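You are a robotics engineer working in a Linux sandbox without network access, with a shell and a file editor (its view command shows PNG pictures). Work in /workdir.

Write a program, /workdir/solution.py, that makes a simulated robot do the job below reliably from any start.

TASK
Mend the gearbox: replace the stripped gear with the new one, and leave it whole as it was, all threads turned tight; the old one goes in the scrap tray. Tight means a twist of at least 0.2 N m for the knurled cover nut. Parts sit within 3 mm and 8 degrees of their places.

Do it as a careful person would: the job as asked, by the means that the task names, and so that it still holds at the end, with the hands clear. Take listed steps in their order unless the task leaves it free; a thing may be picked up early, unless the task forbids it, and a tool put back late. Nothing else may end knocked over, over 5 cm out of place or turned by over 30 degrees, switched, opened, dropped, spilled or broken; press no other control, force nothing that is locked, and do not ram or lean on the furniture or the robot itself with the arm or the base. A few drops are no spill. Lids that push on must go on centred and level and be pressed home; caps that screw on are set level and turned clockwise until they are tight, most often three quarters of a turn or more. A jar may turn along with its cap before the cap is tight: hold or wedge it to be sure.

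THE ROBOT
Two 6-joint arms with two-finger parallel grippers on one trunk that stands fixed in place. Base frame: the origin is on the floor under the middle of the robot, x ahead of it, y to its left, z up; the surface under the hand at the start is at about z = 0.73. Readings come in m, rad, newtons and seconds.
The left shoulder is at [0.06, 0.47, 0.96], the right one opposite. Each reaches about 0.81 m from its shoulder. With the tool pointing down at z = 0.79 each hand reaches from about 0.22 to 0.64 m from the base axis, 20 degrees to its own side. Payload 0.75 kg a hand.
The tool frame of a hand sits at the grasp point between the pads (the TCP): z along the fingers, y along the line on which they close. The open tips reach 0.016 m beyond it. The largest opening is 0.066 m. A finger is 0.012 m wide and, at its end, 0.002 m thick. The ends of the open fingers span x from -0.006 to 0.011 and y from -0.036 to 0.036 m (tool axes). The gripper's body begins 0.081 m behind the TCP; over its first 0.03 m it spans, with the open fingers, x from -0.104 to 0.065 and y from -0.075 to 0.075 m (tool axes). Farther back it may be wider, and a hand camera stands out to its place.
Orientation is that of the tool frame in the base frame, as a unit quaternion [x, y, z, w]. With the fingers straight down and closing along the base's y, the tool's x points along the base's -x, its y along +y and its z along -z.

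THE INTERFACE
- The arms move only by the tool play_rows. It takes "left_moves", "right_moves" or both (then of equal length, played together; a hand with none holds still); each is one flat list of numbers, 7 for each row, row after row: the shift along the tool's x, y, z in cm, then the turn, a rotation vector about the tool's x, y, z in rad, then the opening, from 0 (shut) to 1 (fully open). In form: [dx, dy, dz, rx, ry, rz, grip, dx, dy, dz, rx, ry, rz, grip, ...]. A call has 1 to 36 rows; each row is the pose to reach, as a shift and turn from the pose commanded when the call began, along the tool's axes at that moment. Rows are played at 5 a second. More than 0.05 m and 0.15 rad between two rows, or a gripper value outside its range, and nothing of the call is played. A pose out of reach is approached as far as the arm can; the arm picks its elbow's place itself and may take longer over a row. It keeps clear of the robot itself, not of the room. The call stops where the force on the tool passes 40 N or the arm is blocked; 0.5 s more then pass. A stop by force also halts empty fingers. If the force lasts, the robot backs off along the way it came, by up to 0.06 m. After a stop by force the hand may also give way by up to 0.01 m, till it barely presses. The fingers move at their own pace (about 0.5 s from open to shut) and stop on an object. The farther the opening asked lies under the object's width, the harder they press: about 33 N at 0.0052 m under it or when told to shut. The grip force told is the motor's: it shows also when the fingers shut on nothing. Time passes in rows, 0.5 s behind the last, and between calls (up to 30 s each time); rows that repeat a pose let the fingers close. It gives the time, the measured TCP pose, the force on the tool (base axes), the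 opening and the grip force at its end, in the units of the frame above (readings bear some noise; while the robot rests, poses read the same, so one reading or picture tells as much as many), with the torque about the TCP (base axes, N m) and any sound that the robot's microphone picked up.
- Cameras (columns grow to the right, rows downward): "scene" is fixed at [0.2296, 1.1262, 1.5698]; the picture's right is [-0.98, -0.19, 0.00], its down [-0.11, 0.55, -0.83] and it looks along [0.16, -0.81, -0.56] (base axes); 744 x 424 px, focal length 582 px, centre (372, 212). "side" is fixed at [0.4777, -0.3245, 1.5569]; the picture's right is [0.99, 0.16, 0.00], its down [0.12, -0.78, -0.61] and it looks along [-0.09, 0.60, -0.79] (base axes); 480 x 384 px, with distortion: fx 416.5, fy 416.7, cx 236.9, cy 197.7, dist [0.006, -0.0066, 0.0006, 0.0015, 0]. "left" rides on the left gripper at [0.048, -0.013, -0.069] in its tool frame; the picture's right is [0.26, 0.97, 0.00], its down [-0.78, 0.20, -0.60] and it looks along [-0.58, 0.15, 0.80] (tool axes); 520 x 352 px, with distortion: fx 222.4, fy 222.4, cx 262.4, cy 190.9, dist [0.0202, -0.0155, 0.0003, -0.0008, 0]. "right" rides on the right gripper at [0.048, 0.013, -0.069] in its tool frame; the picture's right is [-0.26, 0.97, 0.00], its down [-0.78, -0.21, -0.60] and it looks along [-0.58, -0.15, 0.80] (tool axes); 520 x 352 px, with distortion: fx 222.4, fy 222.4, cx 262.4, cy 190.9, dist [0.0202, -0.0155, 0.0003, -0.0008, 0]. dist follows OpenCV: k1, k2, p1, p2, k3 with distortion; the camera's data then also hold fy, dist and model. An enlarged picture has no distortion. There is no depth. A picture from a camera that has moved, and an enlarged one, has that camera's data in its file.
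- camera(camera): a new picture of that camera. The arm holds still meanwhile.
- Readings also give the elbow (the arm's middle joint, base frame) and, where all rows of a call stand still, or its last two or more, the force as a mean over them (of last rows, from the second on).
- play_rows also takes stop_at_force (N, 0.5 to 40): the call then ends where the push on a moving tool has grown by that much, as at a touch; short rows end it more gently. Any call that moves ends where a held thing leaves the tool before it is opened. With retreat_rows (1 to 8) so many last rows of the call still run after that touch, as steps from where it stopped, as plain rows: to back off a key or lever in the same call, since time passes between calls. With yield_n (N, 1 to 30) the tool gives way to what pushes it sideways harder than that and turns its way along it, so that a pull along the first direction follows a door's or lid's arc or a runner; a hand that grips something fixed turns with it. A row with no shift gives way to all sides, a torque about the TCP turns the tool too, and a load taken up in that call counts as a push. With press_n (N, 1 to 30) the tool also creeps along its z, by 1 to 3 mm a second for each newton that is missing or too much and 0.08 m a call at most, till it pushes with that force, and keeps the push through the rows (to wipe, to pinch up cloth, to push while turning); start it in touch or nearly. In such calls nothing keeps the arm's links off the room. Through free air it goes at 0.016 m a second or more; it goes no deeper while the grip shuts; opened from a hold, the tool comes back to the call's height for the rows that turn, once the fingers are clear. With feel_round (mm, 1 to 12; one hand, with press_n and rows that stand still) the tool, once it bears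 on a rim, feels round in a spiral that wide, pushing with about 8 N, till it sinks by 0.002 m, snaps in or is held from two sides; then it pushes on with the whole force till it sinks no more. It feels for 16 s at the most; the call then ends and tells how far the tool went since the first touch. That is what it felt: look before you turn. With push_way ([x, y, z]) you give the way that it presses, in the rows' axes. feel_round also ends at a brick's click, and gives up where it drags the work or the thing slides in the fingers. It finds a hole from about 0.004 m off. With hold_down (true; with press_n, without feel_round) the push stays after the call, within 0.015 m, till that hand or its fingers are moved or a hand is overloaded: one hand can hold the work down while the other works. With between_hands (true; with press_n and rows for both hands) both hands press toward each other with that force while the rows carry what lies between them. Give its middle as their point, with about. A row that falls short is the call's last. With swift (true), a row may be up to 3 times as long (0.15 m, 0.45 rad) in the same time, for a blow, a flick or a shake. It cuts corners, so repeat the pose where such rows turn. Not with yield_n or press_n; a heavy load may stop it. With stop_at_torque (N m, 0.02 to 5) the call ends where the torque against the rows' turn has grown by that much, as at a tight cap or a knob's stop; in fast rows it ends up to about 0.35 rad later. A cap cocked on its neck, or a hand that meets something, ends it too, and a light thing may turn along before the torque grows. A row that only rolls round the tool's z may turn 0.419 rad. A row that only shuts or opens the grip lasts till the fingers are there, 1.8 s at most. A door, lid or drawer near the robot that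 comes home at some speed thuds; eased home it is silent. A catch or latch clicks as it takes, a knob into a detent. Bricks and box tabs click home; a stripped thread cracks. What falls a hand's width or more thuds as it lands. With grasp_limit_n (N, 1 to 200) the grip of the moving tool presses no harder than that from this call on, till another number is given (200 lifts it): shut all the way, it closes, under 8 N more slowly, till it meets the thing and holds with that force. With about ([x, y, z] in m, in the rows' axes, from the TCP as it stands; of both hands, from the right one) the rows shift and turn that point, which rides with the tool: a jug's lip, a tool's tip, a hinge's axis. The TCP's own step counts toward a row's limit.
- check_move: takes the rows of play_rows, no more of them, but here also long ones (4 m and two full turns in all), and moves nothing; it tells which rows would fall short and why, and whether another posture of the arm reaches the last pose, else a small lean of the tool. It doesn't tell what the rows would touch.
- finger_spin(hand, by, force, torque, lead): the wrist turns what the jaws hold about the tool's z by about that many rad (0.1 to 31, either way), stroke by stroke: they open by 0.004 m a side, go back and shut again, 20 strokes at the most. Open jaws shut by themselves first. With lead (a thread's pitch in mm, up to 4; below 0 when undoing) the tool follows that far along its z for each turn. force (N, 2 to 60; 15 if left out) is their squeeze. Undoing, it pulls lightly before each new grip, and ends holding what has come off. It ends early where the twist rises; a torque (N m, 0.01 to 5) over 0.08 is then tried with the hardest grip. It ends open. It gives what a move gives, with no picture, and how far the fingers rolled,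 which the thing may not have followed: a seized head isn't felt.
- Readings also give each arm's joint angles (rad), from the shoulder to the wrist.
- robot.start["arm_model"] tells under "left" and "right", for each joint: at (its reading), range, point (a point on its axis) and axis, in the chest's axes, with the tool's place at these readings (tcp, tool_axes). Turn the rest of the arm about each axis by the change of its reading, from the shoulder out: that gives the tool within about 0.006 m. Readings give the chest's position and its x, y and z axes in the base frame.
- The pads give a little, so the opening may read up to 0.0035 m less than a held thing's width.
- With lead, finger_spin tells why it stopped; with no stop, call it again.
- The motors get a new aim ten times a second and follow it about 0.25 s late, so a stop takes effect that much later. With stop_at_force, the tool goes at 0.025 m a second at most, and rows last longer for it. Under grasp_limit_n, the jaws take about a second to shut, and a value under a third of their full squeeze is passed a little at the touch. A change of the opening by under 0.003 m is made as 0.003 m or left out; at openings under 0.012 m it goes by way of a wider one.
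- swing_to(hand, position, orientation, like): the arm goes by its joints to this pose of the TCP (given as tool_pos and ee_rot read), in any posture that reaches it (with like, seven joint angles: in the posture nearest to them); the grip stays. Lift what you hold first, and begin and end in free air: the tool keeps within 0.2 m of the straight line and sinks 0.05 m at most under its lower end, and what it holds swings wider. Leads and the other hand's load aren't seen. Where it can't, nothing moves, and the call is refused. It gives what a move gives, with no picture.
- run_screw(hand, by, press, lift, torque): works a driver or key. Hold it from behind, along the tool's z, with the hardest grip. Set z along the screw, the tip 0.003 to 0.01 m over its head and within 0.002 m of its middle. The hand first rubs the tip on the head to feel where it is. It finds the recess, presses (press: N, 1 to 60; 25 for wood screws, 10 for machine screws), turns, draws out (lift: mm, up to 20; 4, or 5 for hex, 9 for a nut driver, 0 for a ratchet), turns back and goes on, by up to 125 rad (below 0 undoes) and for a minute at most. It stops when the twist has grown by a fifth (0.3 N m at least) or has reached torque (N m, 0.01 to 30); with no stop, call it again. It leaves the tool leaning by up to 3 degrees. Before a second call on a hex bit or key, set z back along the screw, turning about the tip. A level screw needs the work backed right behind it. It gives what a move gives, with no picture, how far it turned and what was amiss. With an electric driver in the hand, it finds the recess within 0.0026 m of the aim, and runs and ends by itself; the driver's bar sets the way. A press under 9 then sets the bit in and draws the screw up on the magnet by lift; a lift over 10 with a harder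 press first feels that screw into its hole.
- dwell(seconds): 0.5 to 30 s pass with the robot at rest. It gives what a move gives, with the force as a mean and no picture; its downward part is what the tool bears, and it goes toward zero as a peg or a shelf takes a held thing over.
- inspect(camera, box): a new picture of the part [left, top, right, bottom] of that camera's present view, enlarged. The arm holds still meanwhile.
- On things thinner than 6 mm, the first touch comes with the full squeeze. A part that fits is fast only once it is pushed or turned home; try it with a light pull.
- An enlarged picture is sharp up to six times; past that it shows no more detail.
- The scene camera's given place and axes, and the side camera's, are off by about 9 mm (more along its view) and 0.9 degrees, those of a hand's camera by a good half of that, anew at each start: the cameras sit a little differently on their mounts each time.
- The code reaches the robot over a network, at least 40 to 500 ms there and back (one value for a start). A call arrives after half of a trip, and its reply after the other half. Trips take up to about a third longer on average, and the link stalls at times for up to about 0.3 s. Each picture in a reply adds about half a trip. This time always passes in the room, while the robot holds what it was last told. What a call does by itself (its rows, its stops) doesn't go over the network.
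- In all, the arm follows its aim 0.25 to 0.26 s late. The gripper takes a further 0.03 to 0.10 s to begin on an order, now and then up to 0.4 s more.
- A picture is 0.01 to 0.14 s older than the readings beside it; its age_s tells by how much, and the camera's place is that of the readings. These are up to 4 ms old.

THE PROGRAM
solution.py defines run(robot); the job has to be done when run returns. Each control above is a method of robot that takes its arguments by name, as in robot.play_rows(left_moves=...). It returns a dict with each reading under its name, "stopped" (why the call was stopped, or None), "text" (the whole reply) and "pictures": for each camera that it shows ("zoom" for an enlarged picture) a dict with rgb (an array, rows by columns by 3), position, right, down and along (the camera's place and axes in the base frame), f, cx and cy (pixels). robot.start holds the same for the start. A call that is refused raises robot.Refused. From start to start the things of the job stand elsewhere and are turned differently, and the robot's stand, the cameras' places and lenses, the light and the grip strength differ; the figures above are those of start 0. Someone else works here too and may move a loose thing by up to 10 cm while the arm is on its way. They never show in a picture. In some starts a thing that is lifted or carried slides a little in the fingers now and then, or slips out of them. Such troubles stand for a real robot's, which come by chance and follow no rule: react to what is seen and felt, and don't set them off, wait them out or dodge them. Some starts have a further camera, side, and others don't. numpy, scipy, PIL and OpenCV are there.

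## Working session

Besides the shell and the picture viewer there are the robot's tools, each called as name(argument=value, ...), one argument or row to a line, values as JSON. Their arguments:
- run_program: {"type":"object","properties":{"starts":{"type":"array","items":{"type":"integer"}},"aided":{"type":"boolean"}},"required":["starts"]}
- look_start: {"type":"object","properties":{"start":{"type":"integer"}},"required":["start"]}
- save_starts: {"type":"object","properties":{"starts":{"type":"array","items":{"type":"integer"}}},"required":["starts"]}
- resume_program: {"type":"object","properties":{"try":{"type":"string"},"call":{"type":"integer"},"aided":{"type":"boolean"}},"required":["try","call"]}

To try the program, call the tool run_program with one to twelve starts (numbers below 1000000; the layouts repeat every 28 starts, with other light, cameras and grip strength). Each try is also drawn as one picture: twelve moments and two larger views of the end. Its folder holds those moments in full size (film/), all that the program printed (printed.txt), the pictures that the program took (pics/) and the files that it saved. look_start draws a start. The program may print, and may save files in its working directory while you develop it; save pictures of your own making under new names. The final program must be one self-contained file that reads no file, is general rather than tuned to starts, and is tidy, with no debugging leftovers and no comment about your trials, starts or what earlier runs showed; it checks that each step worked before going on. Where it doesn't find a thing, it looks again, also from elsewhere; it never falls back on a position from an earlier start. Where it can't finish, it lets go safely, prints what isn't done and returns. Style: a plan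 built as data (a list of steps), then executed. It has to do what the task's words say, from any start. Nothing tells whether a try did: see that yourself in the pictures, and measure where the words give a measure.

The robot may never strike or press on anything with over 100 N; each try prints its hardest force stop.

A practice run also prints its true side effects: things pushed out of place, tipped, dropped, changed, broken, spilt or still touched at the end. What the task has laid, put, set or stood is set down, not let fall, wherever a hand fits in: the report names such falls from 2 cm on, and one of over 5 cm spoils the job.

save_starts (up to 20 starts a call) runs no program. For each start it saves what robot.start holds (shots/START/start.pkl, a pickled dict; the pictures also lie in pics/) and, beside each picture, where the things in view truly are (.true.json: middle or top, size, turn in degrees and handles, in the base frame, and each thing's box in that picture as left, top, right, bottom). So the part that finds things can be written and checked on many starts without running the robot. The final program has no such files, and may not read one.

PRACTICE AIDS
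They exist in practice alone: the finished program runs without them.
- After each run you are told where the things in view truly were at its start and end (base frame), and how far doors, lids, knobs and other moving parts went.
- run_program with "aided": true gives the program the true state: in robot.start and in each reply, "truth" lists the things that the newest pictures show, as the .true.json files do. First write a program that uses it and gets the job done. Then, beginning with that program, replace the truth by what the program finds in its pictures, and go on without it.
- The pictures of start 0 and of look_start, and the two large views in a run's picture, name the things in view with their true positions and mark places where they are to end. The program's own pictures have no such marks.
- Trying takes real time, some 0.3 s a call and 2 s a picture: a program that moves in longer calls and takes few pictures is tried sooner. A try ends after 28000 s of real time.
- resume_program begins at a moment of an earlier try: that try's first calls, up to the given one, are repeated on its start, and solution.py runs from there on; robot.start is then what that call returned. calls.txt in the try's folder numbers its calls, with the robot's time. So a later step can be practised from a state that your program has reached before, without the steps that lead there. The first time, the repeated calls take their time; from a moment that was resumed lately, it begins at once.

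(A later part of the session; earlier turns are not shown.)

```bash
cd /workdir; cat src/a_geometry.py src/b_shape.py src/c_parts.py
```

```text
from dataclasses import dataclass
from functools import lru_cache

import cv2
import numpy as np
from scipy.optimize import least_squares
from scipy.spatial.transform import Rotation

MM = 1e-3
DEG = np.pi / 180
UP = np.array([0.0, 0.0, 1.0])


class Trouble(Exception):
    """A step did not work."""


# ---------------------------------------------------------------- poses (4 x 4 matrices)

def turn(vector):
    return cv2.Rodrigues(np.array(vector, float))[0]


def turn_vector(R):
    return Rotation.from_matrix(R).as_rotvec()


def pose(R=None, p=(0, 0, 0)):
    T = np.eye(4)
    T[:3, 3] = p
    if R is not None:
        T[:3, :3] = R
    return T


def flat(x=0.0, y=0.0, z=0.0, yaw=0.0):
    return pose(turn([0, 0, yaw]), (x, y, z))


def raised(T, mm):
    return flat(z=mm * MM) @ T


def inv(T):
    return pose(T[:3, :3].T, -T[:3, :3].T @ T[:3, 3])


def apply(T, points):
    return np.asarray(points) @ T[:3, :3].T + T[:3, 3]


def down(yaw):
    """Fingers straight down; the hand's camera looks along yaw."""
    return turn([0, 0, yaw]) @ np.diag([-1.0, 1.0, -1.0])


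def heading(T):
    return np.arctan2(T[1, 0], T[0, 0])


def tilt(T):
    return np.arccos(np.clip(T[2, 2], -1, 1))


def levelled(T):
    return flat(*T[:3, 3], heading(T))


def wrap(angle, period=2 * np.pi):
    return (angle + period / 2) % period - period / 2


def apart(A, B):
    """Distance and angle between two poses."""
    return np.linalg.norm(A[:3, 3] - B[:3, 3]), np.linalg.norm(turn_vector(A[:3, :3].T @ B[:3, :3]))


def aside(A, B):
    return np.linalg.norm(A[:2, 3] - B[:2, 3])


# ---------------------------------------------------------------- edge models (built in mm, kept in m)

def circle(radius, centre=(0, 0), count=None):
    angles = np.linspace(0, 2 * np.pi, count or int(np.clip(radius * 6, 16, 48)), endpoint=False)
    return radius * np.c_[np.cos(angles), np.sin(angles)] + centre


def rectangle(a, b, centre=(0, 0), corner=0):
    outline = []
    for k, (i, j) in enumerate(((1, 1), (-1, 1), (-1, -1), (1, -1))):
        angles = (k + np.linspace(0, 1, 5 if corner else 1)) * np.pi / 2
        outline.append(corner * np.c_[np.cos(angles), np.sin(angles)] + (i * (a - corner), j * (b - corner)))
    return np.vstack(outline) + centre


def toothed(count, flank, phase=0.0):
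    """A gear's outline; flank lists (radius, half width) from a tooth's root to its tip."""
    radii, widths = np.array(flank, float).T
    angles = np.r_[-widths / radii, (widths / radii)[::-1]]
    angles = (angles + phase + np.arange(count)[:, None] * 2 * np.pi / count).ravel()
    return np.tile(np.r_[radii, radii[::-1]], count)[:, None] * np.c_[np.cos(angles), np.sin(angles)]


class Shape:
    """Sample points on a thing's edges, and upright solids that can hide them."""

    def __init__(self, period=2 * np.pi):
        self.period = period
        self.edges = np.zeros((0, 10))
        self.posts = np.zeros((0, 4))
        self.solids = []

    @property
    def points(self):
        return self.edges[:, :3]

    @property
    def middle(self):
        return (self.points.min(0) + self.points.max(0)) / 2

    def line(self, a, b, facing=(0, 0, 0), step=1.5, weight=1.0):
        a, b = np.array(a, float), np.array(b, float)
        length = np.linalg.norm(b - a)
        count = max(1, round(length / step))
        points = a + (np.arange(count)[:, None] + 0.5) / count * (b - a)
        rest = [*(b - a) / length, *facing, weight * min(1, length / count)]
        self.edges = np.vstack([self.edges, np.c_[points * MM, np.tile(rest, (count, 1))]])

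    def rim(self, outline, z, one_sided=False, **options):
        for a, b in zip(outline, np.roll(outline, -1, 0)):
            dx, dy = (b - a) / np.linalg.norm(b - a)
            self.line([*a, z], [*b, z], (dy, -dx, 0) if one_sided else (0, 0, 0), **options)

    def solid(self, outline, foot, top):
        low = outline.min(0) - 1
        mask = np.zeros(np.ceil((outline.max(0) + 1 - low) * 5).astype(int)[::-1], np.uint8)
        cv2.fillPoly(mask, [np.round((outline - low) * 80).astype(np.int32)], 1, shift=4)
        self.solids.append((cv2.erode(mask, np.ones((5, 5), np.uint8)) > 0, low * MM, foot * MM, top * MM))

    def prism(self, outline, foot, top, **options):
        self.rim(outline, top, **options)
        self.rim(outline, foot, one_sided=True, **options)
        self.solid(outline, foot, top)

    def post(self, radius, foot, top, centre=(0, 0)):
        """The two sides of an upright cylinder, wherever it is seen from."""
        heights = np.arange(foot + 0.7, top - 0.5, 1.2)
        self.posts = np.vstack([self.posts, [np.array([*centre, z, radius]) * MM for z in heights]])

    def samples(self, eye):
        centres, radii = self.posts[:, :3], self.posts[:, 3:]
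        towards = eye[:2] - centres[:, :2]
        bearing = np.arctan2(towards[:, 1], towards[:, 0])
        spread = np.arccos(np.minimum(radii[:, 0] / np.linalg.norm(towards, axis=1), 1))
        sides = [centres + radii * np.c_[np.cos(a), np.sin(a), 0 * a] for a in (bearing - spread, bearing + spread)]
        sides = np.c_[np.vstack(sides), np.tile([0, 0, 1, 0, 0, 0, 1], (2 * len(radii), 1))]
        return np.vstack([self.edges, sides])

    def hides(self, points, eye):
        hidden, rays = np.zeros(len(points), bool), eye - points
        rise = np.where(np.abs(rays[:, 2]) < 1e-6, 1e-6, rays[:, 2])
        for mask, low, foot, top in self.solids:
            a, b = (foot + 2e-4 - points[:, 2]) / rise, (top - 2e-4 - points[:, 2]) / rise
            enter, leave = np.maximum(np.minimum(a, b), 0.002), np.minimum(np.maximum(a, b), 1)
            k = np.nonzero((leave > enter) & ~hidden)[0]
            along = enter[k, None] + (leave - enter)[k, None] * np.linspace(0, 1, 9)
            cells = np.round((points[k, None, :2] + along[..., None] * rays[k, None, :2] - low) * 5000).astype(int)
            cells = np.clip(cells, 0, np.array(mask.shape[::-1]) - 1)
            hidden[k] = mask[cells[..., 1], cells[..., 0]].any(1)
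        return hidden


# ---------------------------------------------------------------- the parts (mm, from each one's foot)

BOARD_Z = 0.742
SHAFT_X, SIDE_TIP, MIDDLE_TIP = 36.15, 70.4, 82.4
TEETH_TOP, NUT_HOME, PITCH = 45, 72, 1.0
PAD = np.array([2.5, 0, 11]) * MM
WHEEL_FLANK = [(21.62, 1.57), (23, 1.6), (24.3, 1.24), (25.82, 0.44)]
PINION_FLANK = [(9.6, 1.55), (11, 1.56), (12.3, 1.21), (13.74, 0.42)]
FINGER_HULLS = [
    [(8.1, 0, 16.5), (-1.7, 0, 16.1), (8.1, 1.6, 16.5), (-1.7, 1.6, 16.1),
     (19, 6, -40), (19, 27, -40), (-25, 6.5, -50), (-25, 30, -50)],
    [(19, 5.5, -40), (19, 30, -40), (25, 7, -46), (25, 33, -46), (29, 7, -52), (29, 35, -52),
     (29, 7.5, -59), (29, 37, -59), (22, 8, -62), (22, 37, -62), (-20, 7, -52), (-20, 33, -52)]]


def finger_shape(gap):
    shape = Shape()
    for side in (-1, 1):
        for a, b, weight in (((8.1, 0.06, 16.45), (-1.7, -0.06, 16.1), 2),
                             ((8.1, 0.06, 16.45), (8.1, 1.63, 16.45), 2),
                             ((-1.7, -0.06, 16.1), (-17.8, 4.43, -28.63), 2),
                             ((8.1, 1.63, 16.45), (15.9, 18.9, -22.31), 2),
                             ((8.1, 0.06, 16.45), (14.3, 3.55, -15.85), 0.6),
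                             ((1.9, 1.85, -1.4), (-8.4, 4.73, -30.3), 1),
                             ((1.9, 1.85, -1.4), (6.03, 4.16, -23.08), 1)):
            ends = (np.array([a, b]) + (0, gap / 2, 0)) * (1, side, 1)
            shape.line(*ends, step=0.7, weight=weight)
    return shape


def hub(shape, foot, top, centre=(0, 0)):
    shape.rim(circle(7.05, centre), top)
    shape.post(7.05, foot, top, centre)
    shape.solid(circle(7.05, centre), foot, top)


@lru_cache(None)
def housing_shape(mounted):
    """The housing, with those parts on it that are named in mounted."""
    shape = Shape()
    shape.rim(rectangle(76, 35), 36)
    for side in (-1, 1):
        wall = rectangle(4.6, 19.85, (side * 69.6, 0))
        shape.prism(wall, 36, 63.6)
        for corner in wall:
            shape.line([*corner, 37], [*corner, 63])
    hub(shape, 46, 63.1, (-SHAFT_X, 0))
    shape.solid(circle(13.7, (-SHAFT_X, 0)), 37, 45)
    for name, x, wheel in (('middle', 0, 37), ('output', SHAFT_X, 46.5)):
        if name in mounted:
            shape.solid(circle(25, (x, 0)), wheel, wheel + 8)
            hub(shape, 56, 63, (x, 0))
        else:
            shape.rim(circle(6, (x, 0)), 37)
            shape.post(3, 38, 64, (x, 0))
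    if 'cover' in mounted:
        shape.rim(rectangle(74.1, 19, corner=5), 72)
        shape.rim(rectangle(74.1, 19, corner=5), 64, one_sided=True)
        for side in (-1, 1):
            shape.rim(circle(3.6, (side * SHAFT_X, 0)), 72)
    else:
        for x, top in ((-SHAFT_X, SIDE_TIP), (0, MIDDLE_TIP), (SHAFT_X, SIDE_TIP)):
            shape.rim(circle(1.92, (x, 0)), top)
            shape.post(3, 64, top - 1.5, (x, 0))
            shape.solid(circle(3, (x, 0)), 36, top - 1.2)
    if 'nut' in mounted:
        shape.solid(circle(13), 77, 92)
    return shape


@lru_cache(None)
def nut_shape():
    shape = Shape(15 * DEG)
    shape.prism(circle(1, count=48) * np.tile([13, 12.3], 24)[:, None], 5, 15, step=0.85)
    shape.rim(circle(3.35), 15)
    return shape


@lru_cache(None)
def motor_pinion_shape():
    shape = Shape(30 * DEG)
    shape.prism(toothed(12, PINION_FLANK), 0, 8)
    hub(shape, 8, 26)
    shape.solid(circle(3), 26, 33)
    return shape


@lru_cache(None)
def cover_shape():
    shape = Shape(np.pi)
    for z, weight in ((8, 1), (0, 0.5)):
        shape.rim(rectangle(74.1, 19, corner=5), z, weight=weight / 2)
        for x in (-SHAFT_X, 0, SHAFT_X):
            shape.rim(circle(3.6, (x, 0)), z, weight=weight * 2)
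    return shape


@lru_cache(None)
def tray_shape():
    """Only its silhouette: the rim on the far side and the foot on the near side."""
    shape = Shape(np.pi)
    shape.rim(rectangle(42, 54.5, corner=8)[::-1], 21, one_sided=True)
    shape.rim(rectangle(40, 52.5, corner=8), 0.5, one_sided=True)
    return shape


@lru_cache(None)
def middle_gear_shape():
    shape = Shape(30 * DEG)
    shape.prism(toothed(24, WHEEL_FLANK), 0, 8)
    shape.prism(toothed(12, PINION_FLANK, 7.5 * DEG), 8, 18)
    hub(shape, 18, 26)
    shape.rim(circle(3.15), 26)
    return shape


@lru_cache(None)
def output_gear_shape():
    shape = Shape(15 * DEG)
    shape.prism(toothed(24, WHEEL_FLANK), 9.6, 17.45)
    hub(shape, 17.5, 26)
    shape.rim(circle(3.15), 26)
    return shape
```

```bash
cd /workdir; cat src/d_view.py src/f_things.py
```

```text
# ---------------------------------------------------------------- fitting edge models to a picture

def camera_pose(picture):
    axes = np.c_[picture['right'], picture['down'], picture['along']]
    return pose(Rotation.from_matrix(axes).as_matrix(), picture['position'])


class View:
    """A picture without distortion, taken from the pose eye."""

    def __init__(self, picture, eye):
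        self.rgb, self.eye, self.f = picture['rgb'], eye, picture['f']
        self.centre = np.array([picture['cx'], picture['cy']]) - 0.5
        self.size = np.array(self.rgb.shape[1::-1])
        self.blocked = np.zeros(self.rgb.shape[:2], np.uint8)
        self.trace(np.sqrt(self.rgb.astype(np.float32) + 12) * 20)

    def tint(self, colour):
        return np.log(self.rgb + np.float32(20)) @ np.float32(colour)

    def trace_only(self, colour):
        """Keep only the outlines of what has this colour."""
        self.trace(np.dstack([40 * np.clip(self.tint(colour), 0.25, 0.6)] * 3))

    def trace(self, image):
        self.image = cv2.GaussianBlur(image, (0, 0), 0.8)
        smooth = cv2.GaussianBlur(self.image, (0, 0), 0.8)
        gx, gy = cv2.Sobel(smooth, cv2.CV_32F, 1, 0) / 8, cv2.Sobel(smooth, cv2.CV_32F, 0, 1) / 8
        a, b = (gx * gx - gy * gy).mean(2), (2 * gx * gy).mean(2)
        slope, way = np.sqrt(np.hypot(a, b)), np.arctan2(b, a) / 2
        grid = np.dstack(np.meshgrid(*map(np.arange, self.size)))
        beside = [self.sample(slope, grid + k * np.dstack([np.cos(way), np.sin(way)])) for k in (-1, 1)]
        self.noise = max(0.25, float(np.median(slope)))
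        ridge = (slope >= np.maximum(*beside)) * np.clip((slope / self.noise - 1.5) / 4, 0, 1)
        self.ridges = np.dstack([ridge * np.cos(2 * way), ridge * np.sin(2 * way)]).astype(np.float32)

    @staticmethod
    def sample(image, pixels):
        return cv2.remap(image, pixels.astype(np.float32), None, cv2.INTER_LINEAR, borderMode=cv2.BORDER_REPLICATE)

    def project(self, points):
        local = apply(inv(self.eye), points)
        return self.centre + self.f * local[..., :2] / np.maximum(local[..., 2:], 1e-3)

    def on_plane(self, pixel, z):
        ray = self.eye[:3, :3] @ np.r_[pixel - self.centre, self.f]
        return self.eye[:3, 3] + ray * (z - self.eye[2, 3]) / ray[2]

    def block(self, points, margin=7):
        """Leave out the part of the picture that lies within the outline of these points."""
        outline = cv2.convexHull(np.clip(self.project(points), -3e3, 3e3).astype(np.int32))
        cv2.fillConvexPoly(self.blocked, outline, 1)
        cv2.polylines(self.blocked, [outline], True, 1, margin)

    def shown(self, shape, T):
        """The edge samples in sight: points, pixels, normals in the picture, pixels per metre, weights."""
        eye = apply(inv(T), self.eye[:3, 3])
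        edges = shape.samples(eye)
        rays = eye - edges[:, :3]
        rays /= np.linalg.norm(rays, axis=1)[:, None]
        local = apply(inv(self.eye) @ T, edges[:, :3])
        pixels = self.project(apply(T, edges[:, :3]))
        good = (local[:, 2] > 0.02) & (pixels > 3).all(1) & (pixels < self.size - 4).all(1)
        good &= ~edges[:, 6:9].any(1) | ((edges[:, 6:9] * rays).sum(1) > 0.08)
        good &= np.abs((edges[:, 3:6] * rays).sum(1)) < 0.985
        k = np.nonzero(good)[0]
        k = k[self.blocked[pixels[k, 1].astype(int), pixels[k, 0].astype(int)] == 0]
        k = k[~shape.hides(edges[k, :3], eye)]
        local, ways = local[k], edges[k, 3:6] @ (self.eye[:3, :3].T @ T[:3, :3]).T
        tangents = ways[:, :2] * local[:, 2:] - local[:, :2] * ways[:, 2:]
        normals = tangents[:, ::-1] * (-1, 1) / (np.linalg.norm(tangents, axis=1)[:, None] + 1e-12)
        gains = np.c_[normals, -(normals * local[:, :2]).sum(1) / local[:, 2]] * self.f / local[:, 2:]
        return apply(T, edges[k, :3]), pixels[k], normals, gains @ self.eye[:3, :3].T, edges[k, 9]

    def seek(self, pixels, normals, reach):
        """How far along its normal each sample's edge lies in the picture, and how clear it is."""
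        steps = np.arange(-reach - 1.5, reach + 1.6, 0.5)
        tangents = normals[:, ::-1] * (1, -1)
        lanes = [self.sample(self.image, (pixels + k * tangents)[:, None] + steps[:, None] * normals[:, None])
                 for k in (-1, 0, 1)]
        profile = sum(lanes) / 3
        across = np.sqrt(((profile[:, 2:] - profile[:, :-2]) ** 2).mean(2))
        along = np.sqrt(((lanes[2] - lanes[0])[:, 2:-2] ** 2).mean(2)) / 2
        a, b, c = across[:, :-2], across[:, 1:-1], across[:, 2:]
        peak = (b >= a) & (b > c) & (along < 0.7 * b)
        offsets = np.where(peak, steps[2:-2] + 0.25 * (a - c) / np.minimum(a - 2 * b + c, -1e-6), 0)
        clarity = peak * np.clip((b / self.noise - 1.5) / 5, 0, 1)
        merit = clarity * np.sqrt(b / (b.max(1, keepdims=True) + 1e-6)) * np.exp(-0.5 * (offsets / (0.6 * reach)) ** 2)
        best = np.arange(len(pixels)), merit.argmax(1)
        return offsets[best], clarity[best]

    def refine(self, shape, T, doubt, reaches=(7, 5, 4, 3, 2, 2)):
        """The pose near T that fits best, and the share of its edges that the picture bears out.

        doubt is how far T may be off: sideways, in height, in tilt and in yaw.
        """
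        prior, stiffness = T, np.diag(np.array(doubt, float)[[0, 0, 1, 2, 2, 3]] ** -2)
        for reach in reaches:
            points, pixels, normals, gains, weights = self.shown(shape, T)
            if weights.sum() < 20:
                return T, 0.0
            offsets, clarity = self.seek(pixels, normals, reach)
            middle = apply(T, shape.middle)
            J = np.c_[gains, np.cross(points - middle, gains)]
            back = np.r_[apply(prior, shape.middle) - middle, turn_vector(prior[:3, :3] @ T[:3, :3].T)]
            x = np.zeros(6)
            for k in range(6):
                w = 0.3 * weights * clarity / (1 + ((offsets - J @ x) / max(0.5, reach / (2 + k))) ** 2)
                x = np.linalg.solve(J.T @ (w[:, None] * J) + stiffness, J.T @ (w * offsets) + stiffness @ back)
            R = turn(x[3:])
            T = pose(R, middle - R @ middle + x[:3]) @ T
        return T, float(np.average(clarity * np.exp(-0.5 * (offsets - J @ x) ** 2), weights=weights))

    def locate(self, shape, guesses, reach, doubt, keep=6):
        """Slide each guess about on its level by up to reach (m) and refine those that match best."""
        pixel = np.linalg.norm(apply(guesses[0], shape.middle) - self.eye[:3, 3]) / self.f
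        step = max(2 * pixel, reach / 25)
        steps = np.arange(-int(reach / step) - 1, int(reach / step) + 2) * step
        shifts = np.array([(x, y, 0) for x in steps for y in steps])
        ridges = cv2.GaussianBlur(self.ridges * (self.blocked == 0)[..., None], (0, 0), step / pixel)
        matches = []
        for T in guesses:
            points, _, normals, _, weights = self.shown(shape, T)
            if weights.sum() < 20:
                continue
            k = slice(None, None, 1 + len(points) // 250)
            doubled = np.c_[normals[:, 0] ** 2 - normals[:, 1] ** 2, 2 * normals.prod(1)] * weights[:, None]
            scores = np.tensordot(self.sample(ridges, self.project(points[k] + shifts[:, None])), doubled[k])
            peaks = np.nonzero(scores >= cv2.dilate(scores.reshape(len(steps), -1), np.ones((5, 5))).ravel())[0]
            matches += [(scores[i] / weights[k].sum(), flat(*shifts[i]) @ T)
                        for i in peaks[np.argsort(-scores[peaks])[:2]]]
        matches.sort(key=lambda match: -match[0])
        fits = [self.refine(shape, T, doubt) for T in [guesses[0]] + [T for _, T in matches[:keep]]]
        return max(fits, key=lambda fit: fit[1])


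# ---------------------------------------------------------------- the things, and how they are spotted from afar

RED, BLUE, TAN, LIGHT = (1, -0.5, -0.5), (-1, 0, 1), (1, 0, -1), (0.2, 0.2, 0.2)
TILTS = np.array([0, 10, -10, 20, -20, 28, -28]) * DEG


@dataclass(eq=False)
class Thing:
    """Sizes are in mm. Its outline, at the height level, stands out in colour; with either_way, or by lack of it.

    With silhouette, its shape is only the outline of that colour. A fit has to be better than enough.
    """
    name: str
    size: tuple
    level: float
    colour: tuple
    shape: Shape = None
    either_way: bool = False
    silhouette: bool = False
    enough: float = 0.45
    pose: np.ndarray = None

    @property
    def round(self):
        return self.size[0] == self.size[1]

    @property
    def turns(self):
        """The turns about its axis that a fit starts from."""
        if self.round:
            return wrap(np.arange(0, self.shape.period - 1e-6, 3 * DEG), self.shape.period)
        return np.array([0, -4, 4, -8, 8, -12, 12]) * DEG

    def distance(self, points):
        """How far these points lie from it."""
        local, half = apply(inv(self.pose), points), np.array(self.size) * MM / 2
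        beyond = np.maximum(np.abs(local - (0, 0, half[2])) - half, 0)
        if self.round:
            return np.hypot(np.maximum(np.hypot(local[..., 0], local[..., 1]) - half[0], 0), beyond[..., 2])
        return np.linalg.norm(beyond, axis=-1)

    def edges_from_above(self, view, grid, power):
        """The slope of its colour on this level grid, as complex numbers of length 1 at most, and where it is seen."""
        pixels = view.project(grid)
        seen = (pixels > 2).all(2) & (pixels < view.size - 3).all(2) & (view.sample(view.blocked, pixels) == 0)
        tint = cv2.GaussianBlur(view.tint(self.colour), (0, 0), 0.8)
        tint = cv2.GaussianBlur(view.sample(tint, pixels), (0, 0), 0.8)
        slope = (cv2.Sobel(tint, cv2.CV_32F, 1, 0) + 1j * cv2.Sobel(tint, cv2.CV_32F, 0, 1)) / 8
        grain = max(0.004, 5 * np.median(np.abs(slope[seen]))) if seen.any() else 1
        return seen * np.abs(slope) ** 2 / (np.abs(slope) ** 2 + grain ** 2) * np.exp(1j * power * np.angle(slope)), seen

    def spot(self, views, centre, reach, height=0):
        """Its likeliest poses within reach (m) of centre, standing at this height, each with a score up to 1."""
        cell, power = np.clip(self.size[0] / 20, 1.5, 4) * MM, 2 if self.either_way else 1
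        pad = int(np.hypot(*self.size[:2]) / 2 * MM / cell) + 2
        steps = np.arange(-int(reach / cell) - pad, int(reach / cell) + pad + 1) * cell
        xs, ys = np.meshgrid(centre[0] + steps, centre[1] + steps)
        grid = np.dstack([xs, ys, 0 * xs + BOARD_Z + (height + self.level) * MM])
        fields, seen = zip(*(self.edges_from_above(view, grid, power) for view in views))
        field = sum(fields) / np.maximum(sum(seen), 1)
        field = cv2.GaussianBlur(np.dstack([field.real, field.imag]).astype(np.float32), (0, 0), 1.2)
        rim, (a, b) = Shape(), np.array(self.size[:2]) / 2
        rim.rim(circle(a - 1) if self.round else rectangle(a, b), 0, one_sided=True, step=1)
        yaws, scores = [0] if self.round else np.linspace(0, np.pi, int(1.6 * pad), endpoint=False), []
        for yaw in yaws:
            points, normals = (rim.edges[:, k:k + 2] @ (1, 1j) * np.exp(1j * yaw) for k in (0, 6))
            stencil, inward = np.zeros((2 * pad + 1, 2 * pad + 1, 2), np.float32), (-normals) ** power / len(points)
            cells = np.round(np.c_[points.imag, points.real] / cell).astype(int) + pad
            np.add.at(stencil, tuple(cells.T), np.c_[inward.real, inward.imag])
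            scores.append(cv2.matchTemplate(field, stencil, cv2.TM_CCORR))
        best, which = np.max(scores, 0), np.argmax(scores, 0)
        peaks = sorted(np.argwhere(best >= cv2.dilate(best, np.ones((pad, pad)))), key=lambda at: -best[tuple(at)])
        return [(flat(xs[0, j + pad], ys[i + pad, 0], BOARD_Z + height * MM, yaws[which[i, j]]), best[i, j])
                for i, j in peaks[:8]]


@dataclass(eq=False)
class Part(Thing):
    """A part of the gearbox. It is held at the height hold, where it is width wide.

    On the housing it sits at shaft, with its foot at the height seat; on its way down it may catch at the gates.
    Its place is 'seat', 'shaft' (on it, but not home), 'board', 'tray', 'hand', or None while that is not known.
    """
    slot: str = 'middle'
    hold: float = 24.4
    width: float = 14
    shaft: float = 0
    seat: float = 37
    gates: tuple = (MIDDLE_TIP, TEETH_TOP)
    clear: bool = False
    place: str = 'seat'
    grip: np.ndarray = None

    @property
    def spins(self):
        """The turns about its axis that make no difference to where it is."""
        return np.array([flat(yaw=a) for a in (np.arange(12) * 30 * DEG if self.round else [0])])

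    @property
    def grasps(self):
        """The poses of the tool that hold it, in its own frame."""
        return np.array([pose(down(yaw) @ turn([0, a, 0]), (self.hold + 5 * abs(np.sin(a))) * MM * UP) @ flat(*-PAD)
                         for a in TILTS for yaw in ([0] if self.round else [0, np.pi])])


def gearbox_parts():
    gear = dict(size=(51, 51, 26), level=8)
    return [Part('nut', (26, 26, 15), 15, RED, nut_shape(),
                 slot='nut', hold=10.5, width=26, seat=78, gates=(MIDDLE_TIP,)),
            Part('cover', (148, 38, 8), 8, LIGHT, cover_shape(),
                 slot='cover', hold=6.5, width=38, seat=64, gates=(MIDDLE_TIP, SIDE_TIP), clear=True, enough=0.52),
            Part('output gear', (51, 51, 26), 17.5, BLUE, output_gear_shape(),
                 slot='output', shaft=SHAFT_X, gates=(SIDE_TIP, TEETH_TOP)),
            Part('stripped gear', **gear, colour=TAN, shape=middle_gear_shape(), enough=0.38),
            Part('new gear', **gear, colour=LIGHT, shape=middle_gear_shape(), place='board')]
```

```bash
cd /workdir; cat src/e_arm.py
```

```text
# ---------------------------------------------------------------- the arms

JOINTS = [0, 1, 3, 4, 5, 6]
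OPEN = 66
HARDEST = 200
SAG_PER_REACH = np.array([0, 50, 28, 0, 0, 0]) * 1e-3
PLAY_PER_REACH = np.array([0, 25, 0, 0, 0, 0]) * 1e-3


class Arm:
    """Moves one arm by its readings, allowing for the sag and the friction of its joints."""

    def __init__(self, robot, side):
        self.robot, self.side = robot, side
        self.outward = 1 if side == 'left' else -1
        self.mirror = np.array([self.outward, 1, 1, self.outward, 1, self.outward])
        model, chest = robot.start['arm_model'][side], np.array(robot.start['chest position'])
        self.zero, self.limits = np.array(model['at'])[JOINTS] * self.mirror, np.array(model['range'])[JOINTS]
        self.pivots = np.array(model['point'])[JOINTS] + chest
        self.axes = np.array(model['axis'])[JOINTS] * self.mirror[:, None]
        self.axes /= np.linalg.norm(self.axes, axis=1)[:, None]
        self.rest = pose(Rotation.from_matrix(np.array(model['tool_axes']).T).as_matrix(), model['tcp'] + chest)
        self.stretch = np.linalg.norm(np.diff(self.pivots[[1, 2, 4]], axis=0), axis=1).sum()
        self.length = np.linalg.norm(self.rest[:3, 3] - self.pivots[4])
        self.sag, self.play = np.zeros(6), np.array([2, 2.5, 5, 1.5, 2.5, 2]) * 1e-3
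        self.variance = np.tile(np.diag([5e-3, 1e-3]) ** 2, (6, 1, 1))
        self.opening = 1.0
        self.note(robot.start)
        self.aim = self.aim_for(self.q)

    def forward(self, q):
        """The tool's pose at these joint angles, and its Jacobian."""
        T, axes, pivots = np.eye(4), [], []
        for axis, pivot, angle in zip(self.axes, self.pivots, q - self.zero):
            axes.append(T[:3, :3] @ axis)
            pivots.append(apply(T, pivot))
            R = turn(axis * angle)
            T = T @ pose(R, pivot - R @ pivot)
        T = T @ self.rest
        return T, np.c_[np.cross(axes, T[:3, 3] - pivots), axes].T

    def solve(self, goal, q):
        """The joint angles nearest to q that reach goal, or None."""
        q = np.array(q)
        for _ in range(40):
            T, J = self.forward(q)
            miss = np.r_[goal[:3, 3] - T[:3, 3], turn_vector(goal[:3, :3] @ T[:3, :3].T)]
            if np.abs(miss).max() < 1e-6:
                return q
            step = np.linalg.solve(J.T @ J + 1e-7 * np.eye(6), J.T @ miss)
            q += step * min(1, 0.4 / np.abs(step).max())
        return None

    def posture(self, goal):
        """Joint angles for goal with the elbow up and clear of the joints' limits, or None."""
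        wrist = goal[:3, 3] - self.length * goal[:3, 2] - self.pivots[1]
        waist, span = -np.arctan2(wrist[1], wrist[0]), np.linalg.norm(wrist)
        if span > self.stretch - 1.5 * MM:
            return None
        bend = np.arccos(span / self.stretch)
        shoulder, elbow = np.arccos(wrist[2] / span) - bend - 0.2, 2 * bend + 0.2
        q = self.solve(goal, [waist, shoulder, elbow, 0, np.pi - shoulder - elbow, wrap(waist + heading(goal) + np.pi)])
        if q is None:
            return None
        q[5] = wrap(q[5])
        inside = (q > self.limits[:, 0] + 0.08).all() and (q < self.limits[:, 1] - 0.08).all()
        return q if inside and q[4] > 0.25 else None

    def lag(self, q, way=0):
        """How far each joint stays behind its aim when it comes to q from this way (1, -1, or 0 at rest)."""
        levers = self.forward(q)[1][2]
        return self.sag + SAG_PER_REACH * levers + way * (self.play + PLAY_PER_REACH * np.abs(levers))

    def aim_for(self, q, way=0):
        return self.forward(q + self.lag(q, way))[0]

    def note(self, reply):
        q = np.array(reply[self.side + '_joint angles'])[JOINTS] * self.mirror
        T, J = self.forward(q)
        self.q = q + np.linalg.pinv(J[:3]) @ (reply[self.side + '_tool_pos'] - T[:3, 3])
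        self.read = self.forward(self.q)[0]
        self.gap = reply[self.side + '_grip_width'] / MM

    def send(self, aims, **options):
        """Play these poses as rows. The only stop that is no trouble is one at a torque asked for."""
        for first in range(0, len(aims), 36):
            rows = []
            for T in aims[first:first + 36]:
                step = inv(self.aim) @ T
                rows += [*100 * step[:3, 3], *turn_vector(step[:3, :3]), self.opening]
            try:
                reply = self.robot.play_rows(**{self.side + '_moves': [float(x) for x in rows]}, **options)
            except self.robot.Refused as refusal:
                raise Trouble(f'a move was refused: {refusal}')
            self.aim = T
            self.note(reply)
            if reply['stopped'] or any('out of reach' in key for key in reply):
                self.aim = self.read
                self.variance[:, 0, 0] += 8e-3 ** 2
                if 'torque' not in (reply['stopped'] or ''):
                    raise Trouble(f"the {self.side} hand stopped: {reply['stopped'] or 'out of reach'}")
                break
        return reply

    def learn(self, goal, way, travel):
        """Update each joint's sag and play from how far it stayed behind its goal."""
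        for j, miss in enumerate(goal - self.q):
            self.variance[j] += np.diag([5e-4 + 0.01 * min(travel, 0.2), 1e-4]) ** 2
            if way[j]:
                h = np.array([1, way[j]])
                gain = self.variance[j] @ h / (h @ self.variance[j] @ h + 2.5e-3 ** 2)
                self.sag[j] += gain[0] * miss
                self.play[j] = max(0, self.play[j] + gain[1] * miss)
                self.variance[j] -= np.outer(gain, h @ self.variance[j])

    def follow(self, path, free):
        """Go through these joint angles; free tells that nothing is touched on the way."""
        start, stuck, way, aims = self.q, self.q, np.zeros(6), []
        for q in path:
            moves = np.abs(q - stuck) > 3e-4
            way, stuck = np.where(moves, np.sign(q - stuck), way), np.where(moves, q, stuck)
            if not aims:
                aims.append(self.aim_for(start, 0.8 * way))
            aims.append(self.aim_for(q, way))
        self.send(aims + [aims[-1], aims[-1], self.aim_for(path[-1])])
        if free:
            self.learn(path[-1], way, np.abs(self.q - start).max())

    def glide(self, goal, step, free):
        """Go to goal in a straight line, by step (m) a row at most."""
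        end = self.posture(goal)
        if end is None:
            raise Trouble(f'the {self.side} hand cannot reach {np.round(goal[:3, 3], 3)}')
        swing = max(apart(self.read, goal)[1], np.abs(end - self.q).max())
        count = int(np.ceil(max(2, 1.5 * apart(self.read, goal)[0] / step, 1.5 * swing / 0.11)))
        path = []
        for t in np.arange(1, count + 1) / count:
            t = t * t * (3 - 2 * t)
            q = self.q + t * (end - self.q)
            on_line = self.solve(pose(self.forward(q)[0][:3, :3], (1 - t) * self.read[:3, 3] + t * goal[:3, 3]), q)
            path.append(q if on_line is None else on_line)
        self.follow(path, free)

    def roll_to(self, angle):
        """Turn the last joint alone."""
        count = int(np.ceil(abs(angle - self.q[5]) / 0.41))
        turns = np.linspace(0, self.q[5] - angle, count + 1)
        self.send([self.aim @ flat(yaw=a) for a in [*turns[1:], turns[-1]]])

    def jaws(self, gap, force=HARDEST):
        if gap == 0 or self.opening != gap / OPEN:
            self.opening = gap / OPEN
            self.send([self.aim], grasp_limit_n=force)


class Hand(Arm):
    """An arm with its camera, which shows how far the fingers truly are from where they are read."""

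    def __init__(self, robot, side):
        self.load = None
        super().__init__(robot, side)
        self.home = pose(down(0), (0.28, 0.42 * self.outward, 1.05))
        self.lens = robot.start['pictures'][side]
        self.mount = inv(self.read) @ camera_pose(self.lens)
        self.lean, self.rise, self.flange = np.eye(3), 0.0, np.eye(4)
        self.levelled_at = None

    @property
    def tool(self):
        return pose(self.lean @ self.read[:3, :3], self.read[:3, 3] + self.rise * UP) @ self.flange

    @property
    def eye(self):
        return self.tool @ self.mount

    def as_read(self, T):
        T = T @ inv(self.flange)
        return pose(self.lean.T @ T[:3, :3], T[:3, 3] - self.rise * UP)

    def note(self, reply):
        super().note(reply)
        if self.load:
            self.load.pose = self.tool @ self.load.grip

    def slack(self, tools):
        """For many poses at once: how far the arm stays short of its full stretch, and its roll."""
        wrists = tools[:, :3, 3] - self.length * tools[:, :3, 2] @ self.lean - self.pivots[1]
        rolls = np.arctan2(-tools[:, 0, 1], tools[:, 1, 1]) - np.arctan2(wrists[:, 1], wrists[:, 0])
        return self.stretch - np.linalg.norm(wrists, axis=1), wrap(rolls)

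    def within_reach(self, T):
        """T, drawn toward the shoulder as far as is needed to reach it well."""
        inward = (self.pivots[1] - T[:3, 3]) * (1, 1, 0)
        poses = np.array([flat(*inward * share) @ T for share in np.arange(0, 0.5, 0.01)])
        return poses[np.argmax(self.slack(poses)[0] > 6 * MM)]

    def go(self, T, step=0.04, free=True):
        self.glide(self.as_read(T), step, free)
        if self.load and self.gap < self.load.width - 5:
            raise Trouble(f'the {self.load.name} slipped out of the fingers')

    def carry(self, T, step=0.01, free=True):
        """Bring the load to T; tells by how much (mm) it stayed higher."""
        self.go(T @ inv(self.load.grip), step, free)
        return (self.load.pose[2, 3] - T[2, 3]) / MM

    def settle(self, T, within=0.8 * MM):
        for _ in range(4):
            if aside(T, self.tool) < within and apart(T, self.tool)[0] < 2 * within and apart(T, self.tool)[1] < DEG:
                return
            self.go(T, 0.01)

    def twist(self, centre, start, angle, pace, **options):
        """From the pose start, turn clockwise round the upright through the pose centre and follow the thread."""
        path, count = [self.q], int(np.ceil(abs(angle) / pace))
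        for a in np.arange(1, count + 1) * angle / count:
            T = centre @ flat(z=-a / (2 * np.pi) * PITCH * MM, yaw=-a) @ inv(centre) @ start
            path.append(self.solve(self.as_read(T), path[-1]))
            if path[-1] is None:
                raise Trouble(f'the {self.side} hand cannot turn the nut where it is')
        return self.send([self.aim_for(q) for q in path[1:] + path[-1:] * (count < 36)], **options)

    def picture(self, points, eye):
        """The part of the camera's view that holds these points, enlarged; all of it for no points."""
        size = np.array(self.lens['rgb'].shape[1::-1])
        low, high = 0 * size, size
        if points is not None:
            local = apply(inv(eye), points)
            pixels = (self.lens['cx'], self.lens['cy']) + self.lens['f'] * local[:, :2] / np.maximum(local[:, 2:], 0.01)
            low, high = np.clip(pixels.min(0), 0, size), np.clip(pixels.max(0), 0, size)
        half = size / 2 * np.clip(((high - low) / size).max(), 0.2, 1)
        middle = np.clip((low + high) / 2, half, size - half)
        box = [int(round(x)) for x in (*middle - half, *middle + half)]
        return View(self.robot.inspect(camera=self.side, box=box)['pictures']['zoom'], eye)

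    def calibrate(self):
        """Find the camera's true place on the gripper from the fingers in its picture."""
        shape, mount = finger_shape(self.gap), self.mount
        towards = mount[:3, 3] / np.linalg.norm(mount[:3, 3])
        for span, reach, depths in ((0.07, 0.025, range(-21, 22, 3)), (0.046, 0.002, (0, -2, 2))):
            view = self.picture([(0, y, 0.012) for y in (-span, span)], mount)
            guesses = [flat(*towards * d * MM) for d in sorted(depths, key=abs)]
            T, quality = view.locate(shape, guesses, reach, (0.01, 0.01, 0.01, 0.01), keep=8)
            DBG('fingers', self, view, shape, T, quality)
            mount = inv(T) @ mount
        if quality < 0.65:
            raise Trouble(f'the {self.side} camera does not show its fingers clearly')
        self.mount = mount

    def view(self, points=None, margin=0.0, of_load=False):
        """A view of these points, less what the fingers and their load hide."""
        if points is not None:
            points = np.vstack([points + (x, y, 0) for x in (-margin, margin) for y in (-margin, margin)])
        view = self.picture(points, self.eye)
        for side in (-1, 1):
            for hull in FINGER_HULLS:
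                view.block(apply(self.tool, (np.array(hull) + (0, self.gap / 2, 0)) * (MM, side * MM, MM)))
        if self.load and not of_load:
            edges = apply(self.load.pose, self.load.shape.points)
            for piece in edges[:, None] if self.load.clear else [edges]:
                view.block(piece)
        return view

    def sight(self, thing, guesses, reach, rise, lean, turns=None):
        """Fit a thing within reach (m) of one of the guesses; it may be off by rise in height and by lean in tilt."""
        view = self.view(apply(guesses[0], thing.shape.points), reach + 3 * MM, thing is self.load)
        if thing.silhouette:
            view.trace_only(thing.colour)
        starts = [guess @ flat(yaw=a) for guess in guesses for a in (thing.turns if turns is None else turns)]
        T, quality = view.locate(thing.shape, starts, reach, (reach, rise, lean, 0.1), keep=5 + len(guesses))
        DBG(thing.name, self, view, thing.shape, T, quality)
        return T if quality > thing.enough else None

    def look(self, thing, guess, reach, turns=None):
        """Find a level thing of known height; what it shows of tilt and height is the arm's own error."""
        drift = 1 if self.levelled_at is None else np.dot(apart(self.read, self.levelled_at), (1, 0.04))
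        T = self.sight(thing, [guess], reach, min(8, 0.5 + 20 * drift) * MM, min(0.06, 0.003 + 0.08 * drift), turns)
        if T is None or abs(T[2, 3] - guess[2, 3]) > 20 * MM or tilt(T) > 9 * DEG:
            return None
        if thing.silhouette:
            return flat(*T[:2, 3], guess[2, 3], heading(T))
        seen = inv(self.tool) @ T
        self.lean = turn(np.cross(T[:3, 2], UP)) @ self.lean
        self.rise += (guess - self.tool @ seen)[2, 3]
        self.levelled_at = self.read
        if self.load:
            self.load.pose = self.tool @ self.load.grip
        return levelled(self.tool @ seen)

    def check_load(self):
        """Measure how the load sits in the fingers."""
        part = self.load
        slid = [self.tool @ pose(turn([0, pitch * DEG, 0]), PAD + shift * MM * UP) @ flat(*-PAD) @ part.grip
                for shift in (0, -4, 4) for pitch in (0, -10, 10, -20, 20)]
        for guesses, reach in ((slid[:1], 3 * MM), (slid, 7 * MM)):
            T = self.sight(part, guesses, reach, 2 * MM, 0.06)
            if T is not None:
                part.pose, part.grip = T, inv(self.tool) @ T
                return
        raise Trouble(f'the {part.name} is not in the fingers as it should be')

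    def true_up(self, sightings):
        """Fit how the fingers sit on the roll axis to views of one level thing at several rolls."""
        def errors(x):
            return pose(turn([*x[:2], 0]), [*x[2:4], 0]), turn([*x[4:], 0])

        def spread(x):
            flange, lean = errors(x)
            seen = np.array([pose(lean @ read[:3, :3], read[:3, 3]) @ flange @ T for read, T in sightings])
            tops = seen[:, :3, 3] + 0.08 * seen[:, :3, 2]
            return np.r_[(tops - tops.mean(0)).ravel() / 3e-4, seen[:, :2, 2].ravel() / 3e-3,
                         x[:2] / 0.03, x[2:4] / 4e-3]

        self.flange, self.lean = errors(least_squares(spread, np.zeros(6)).x)
```

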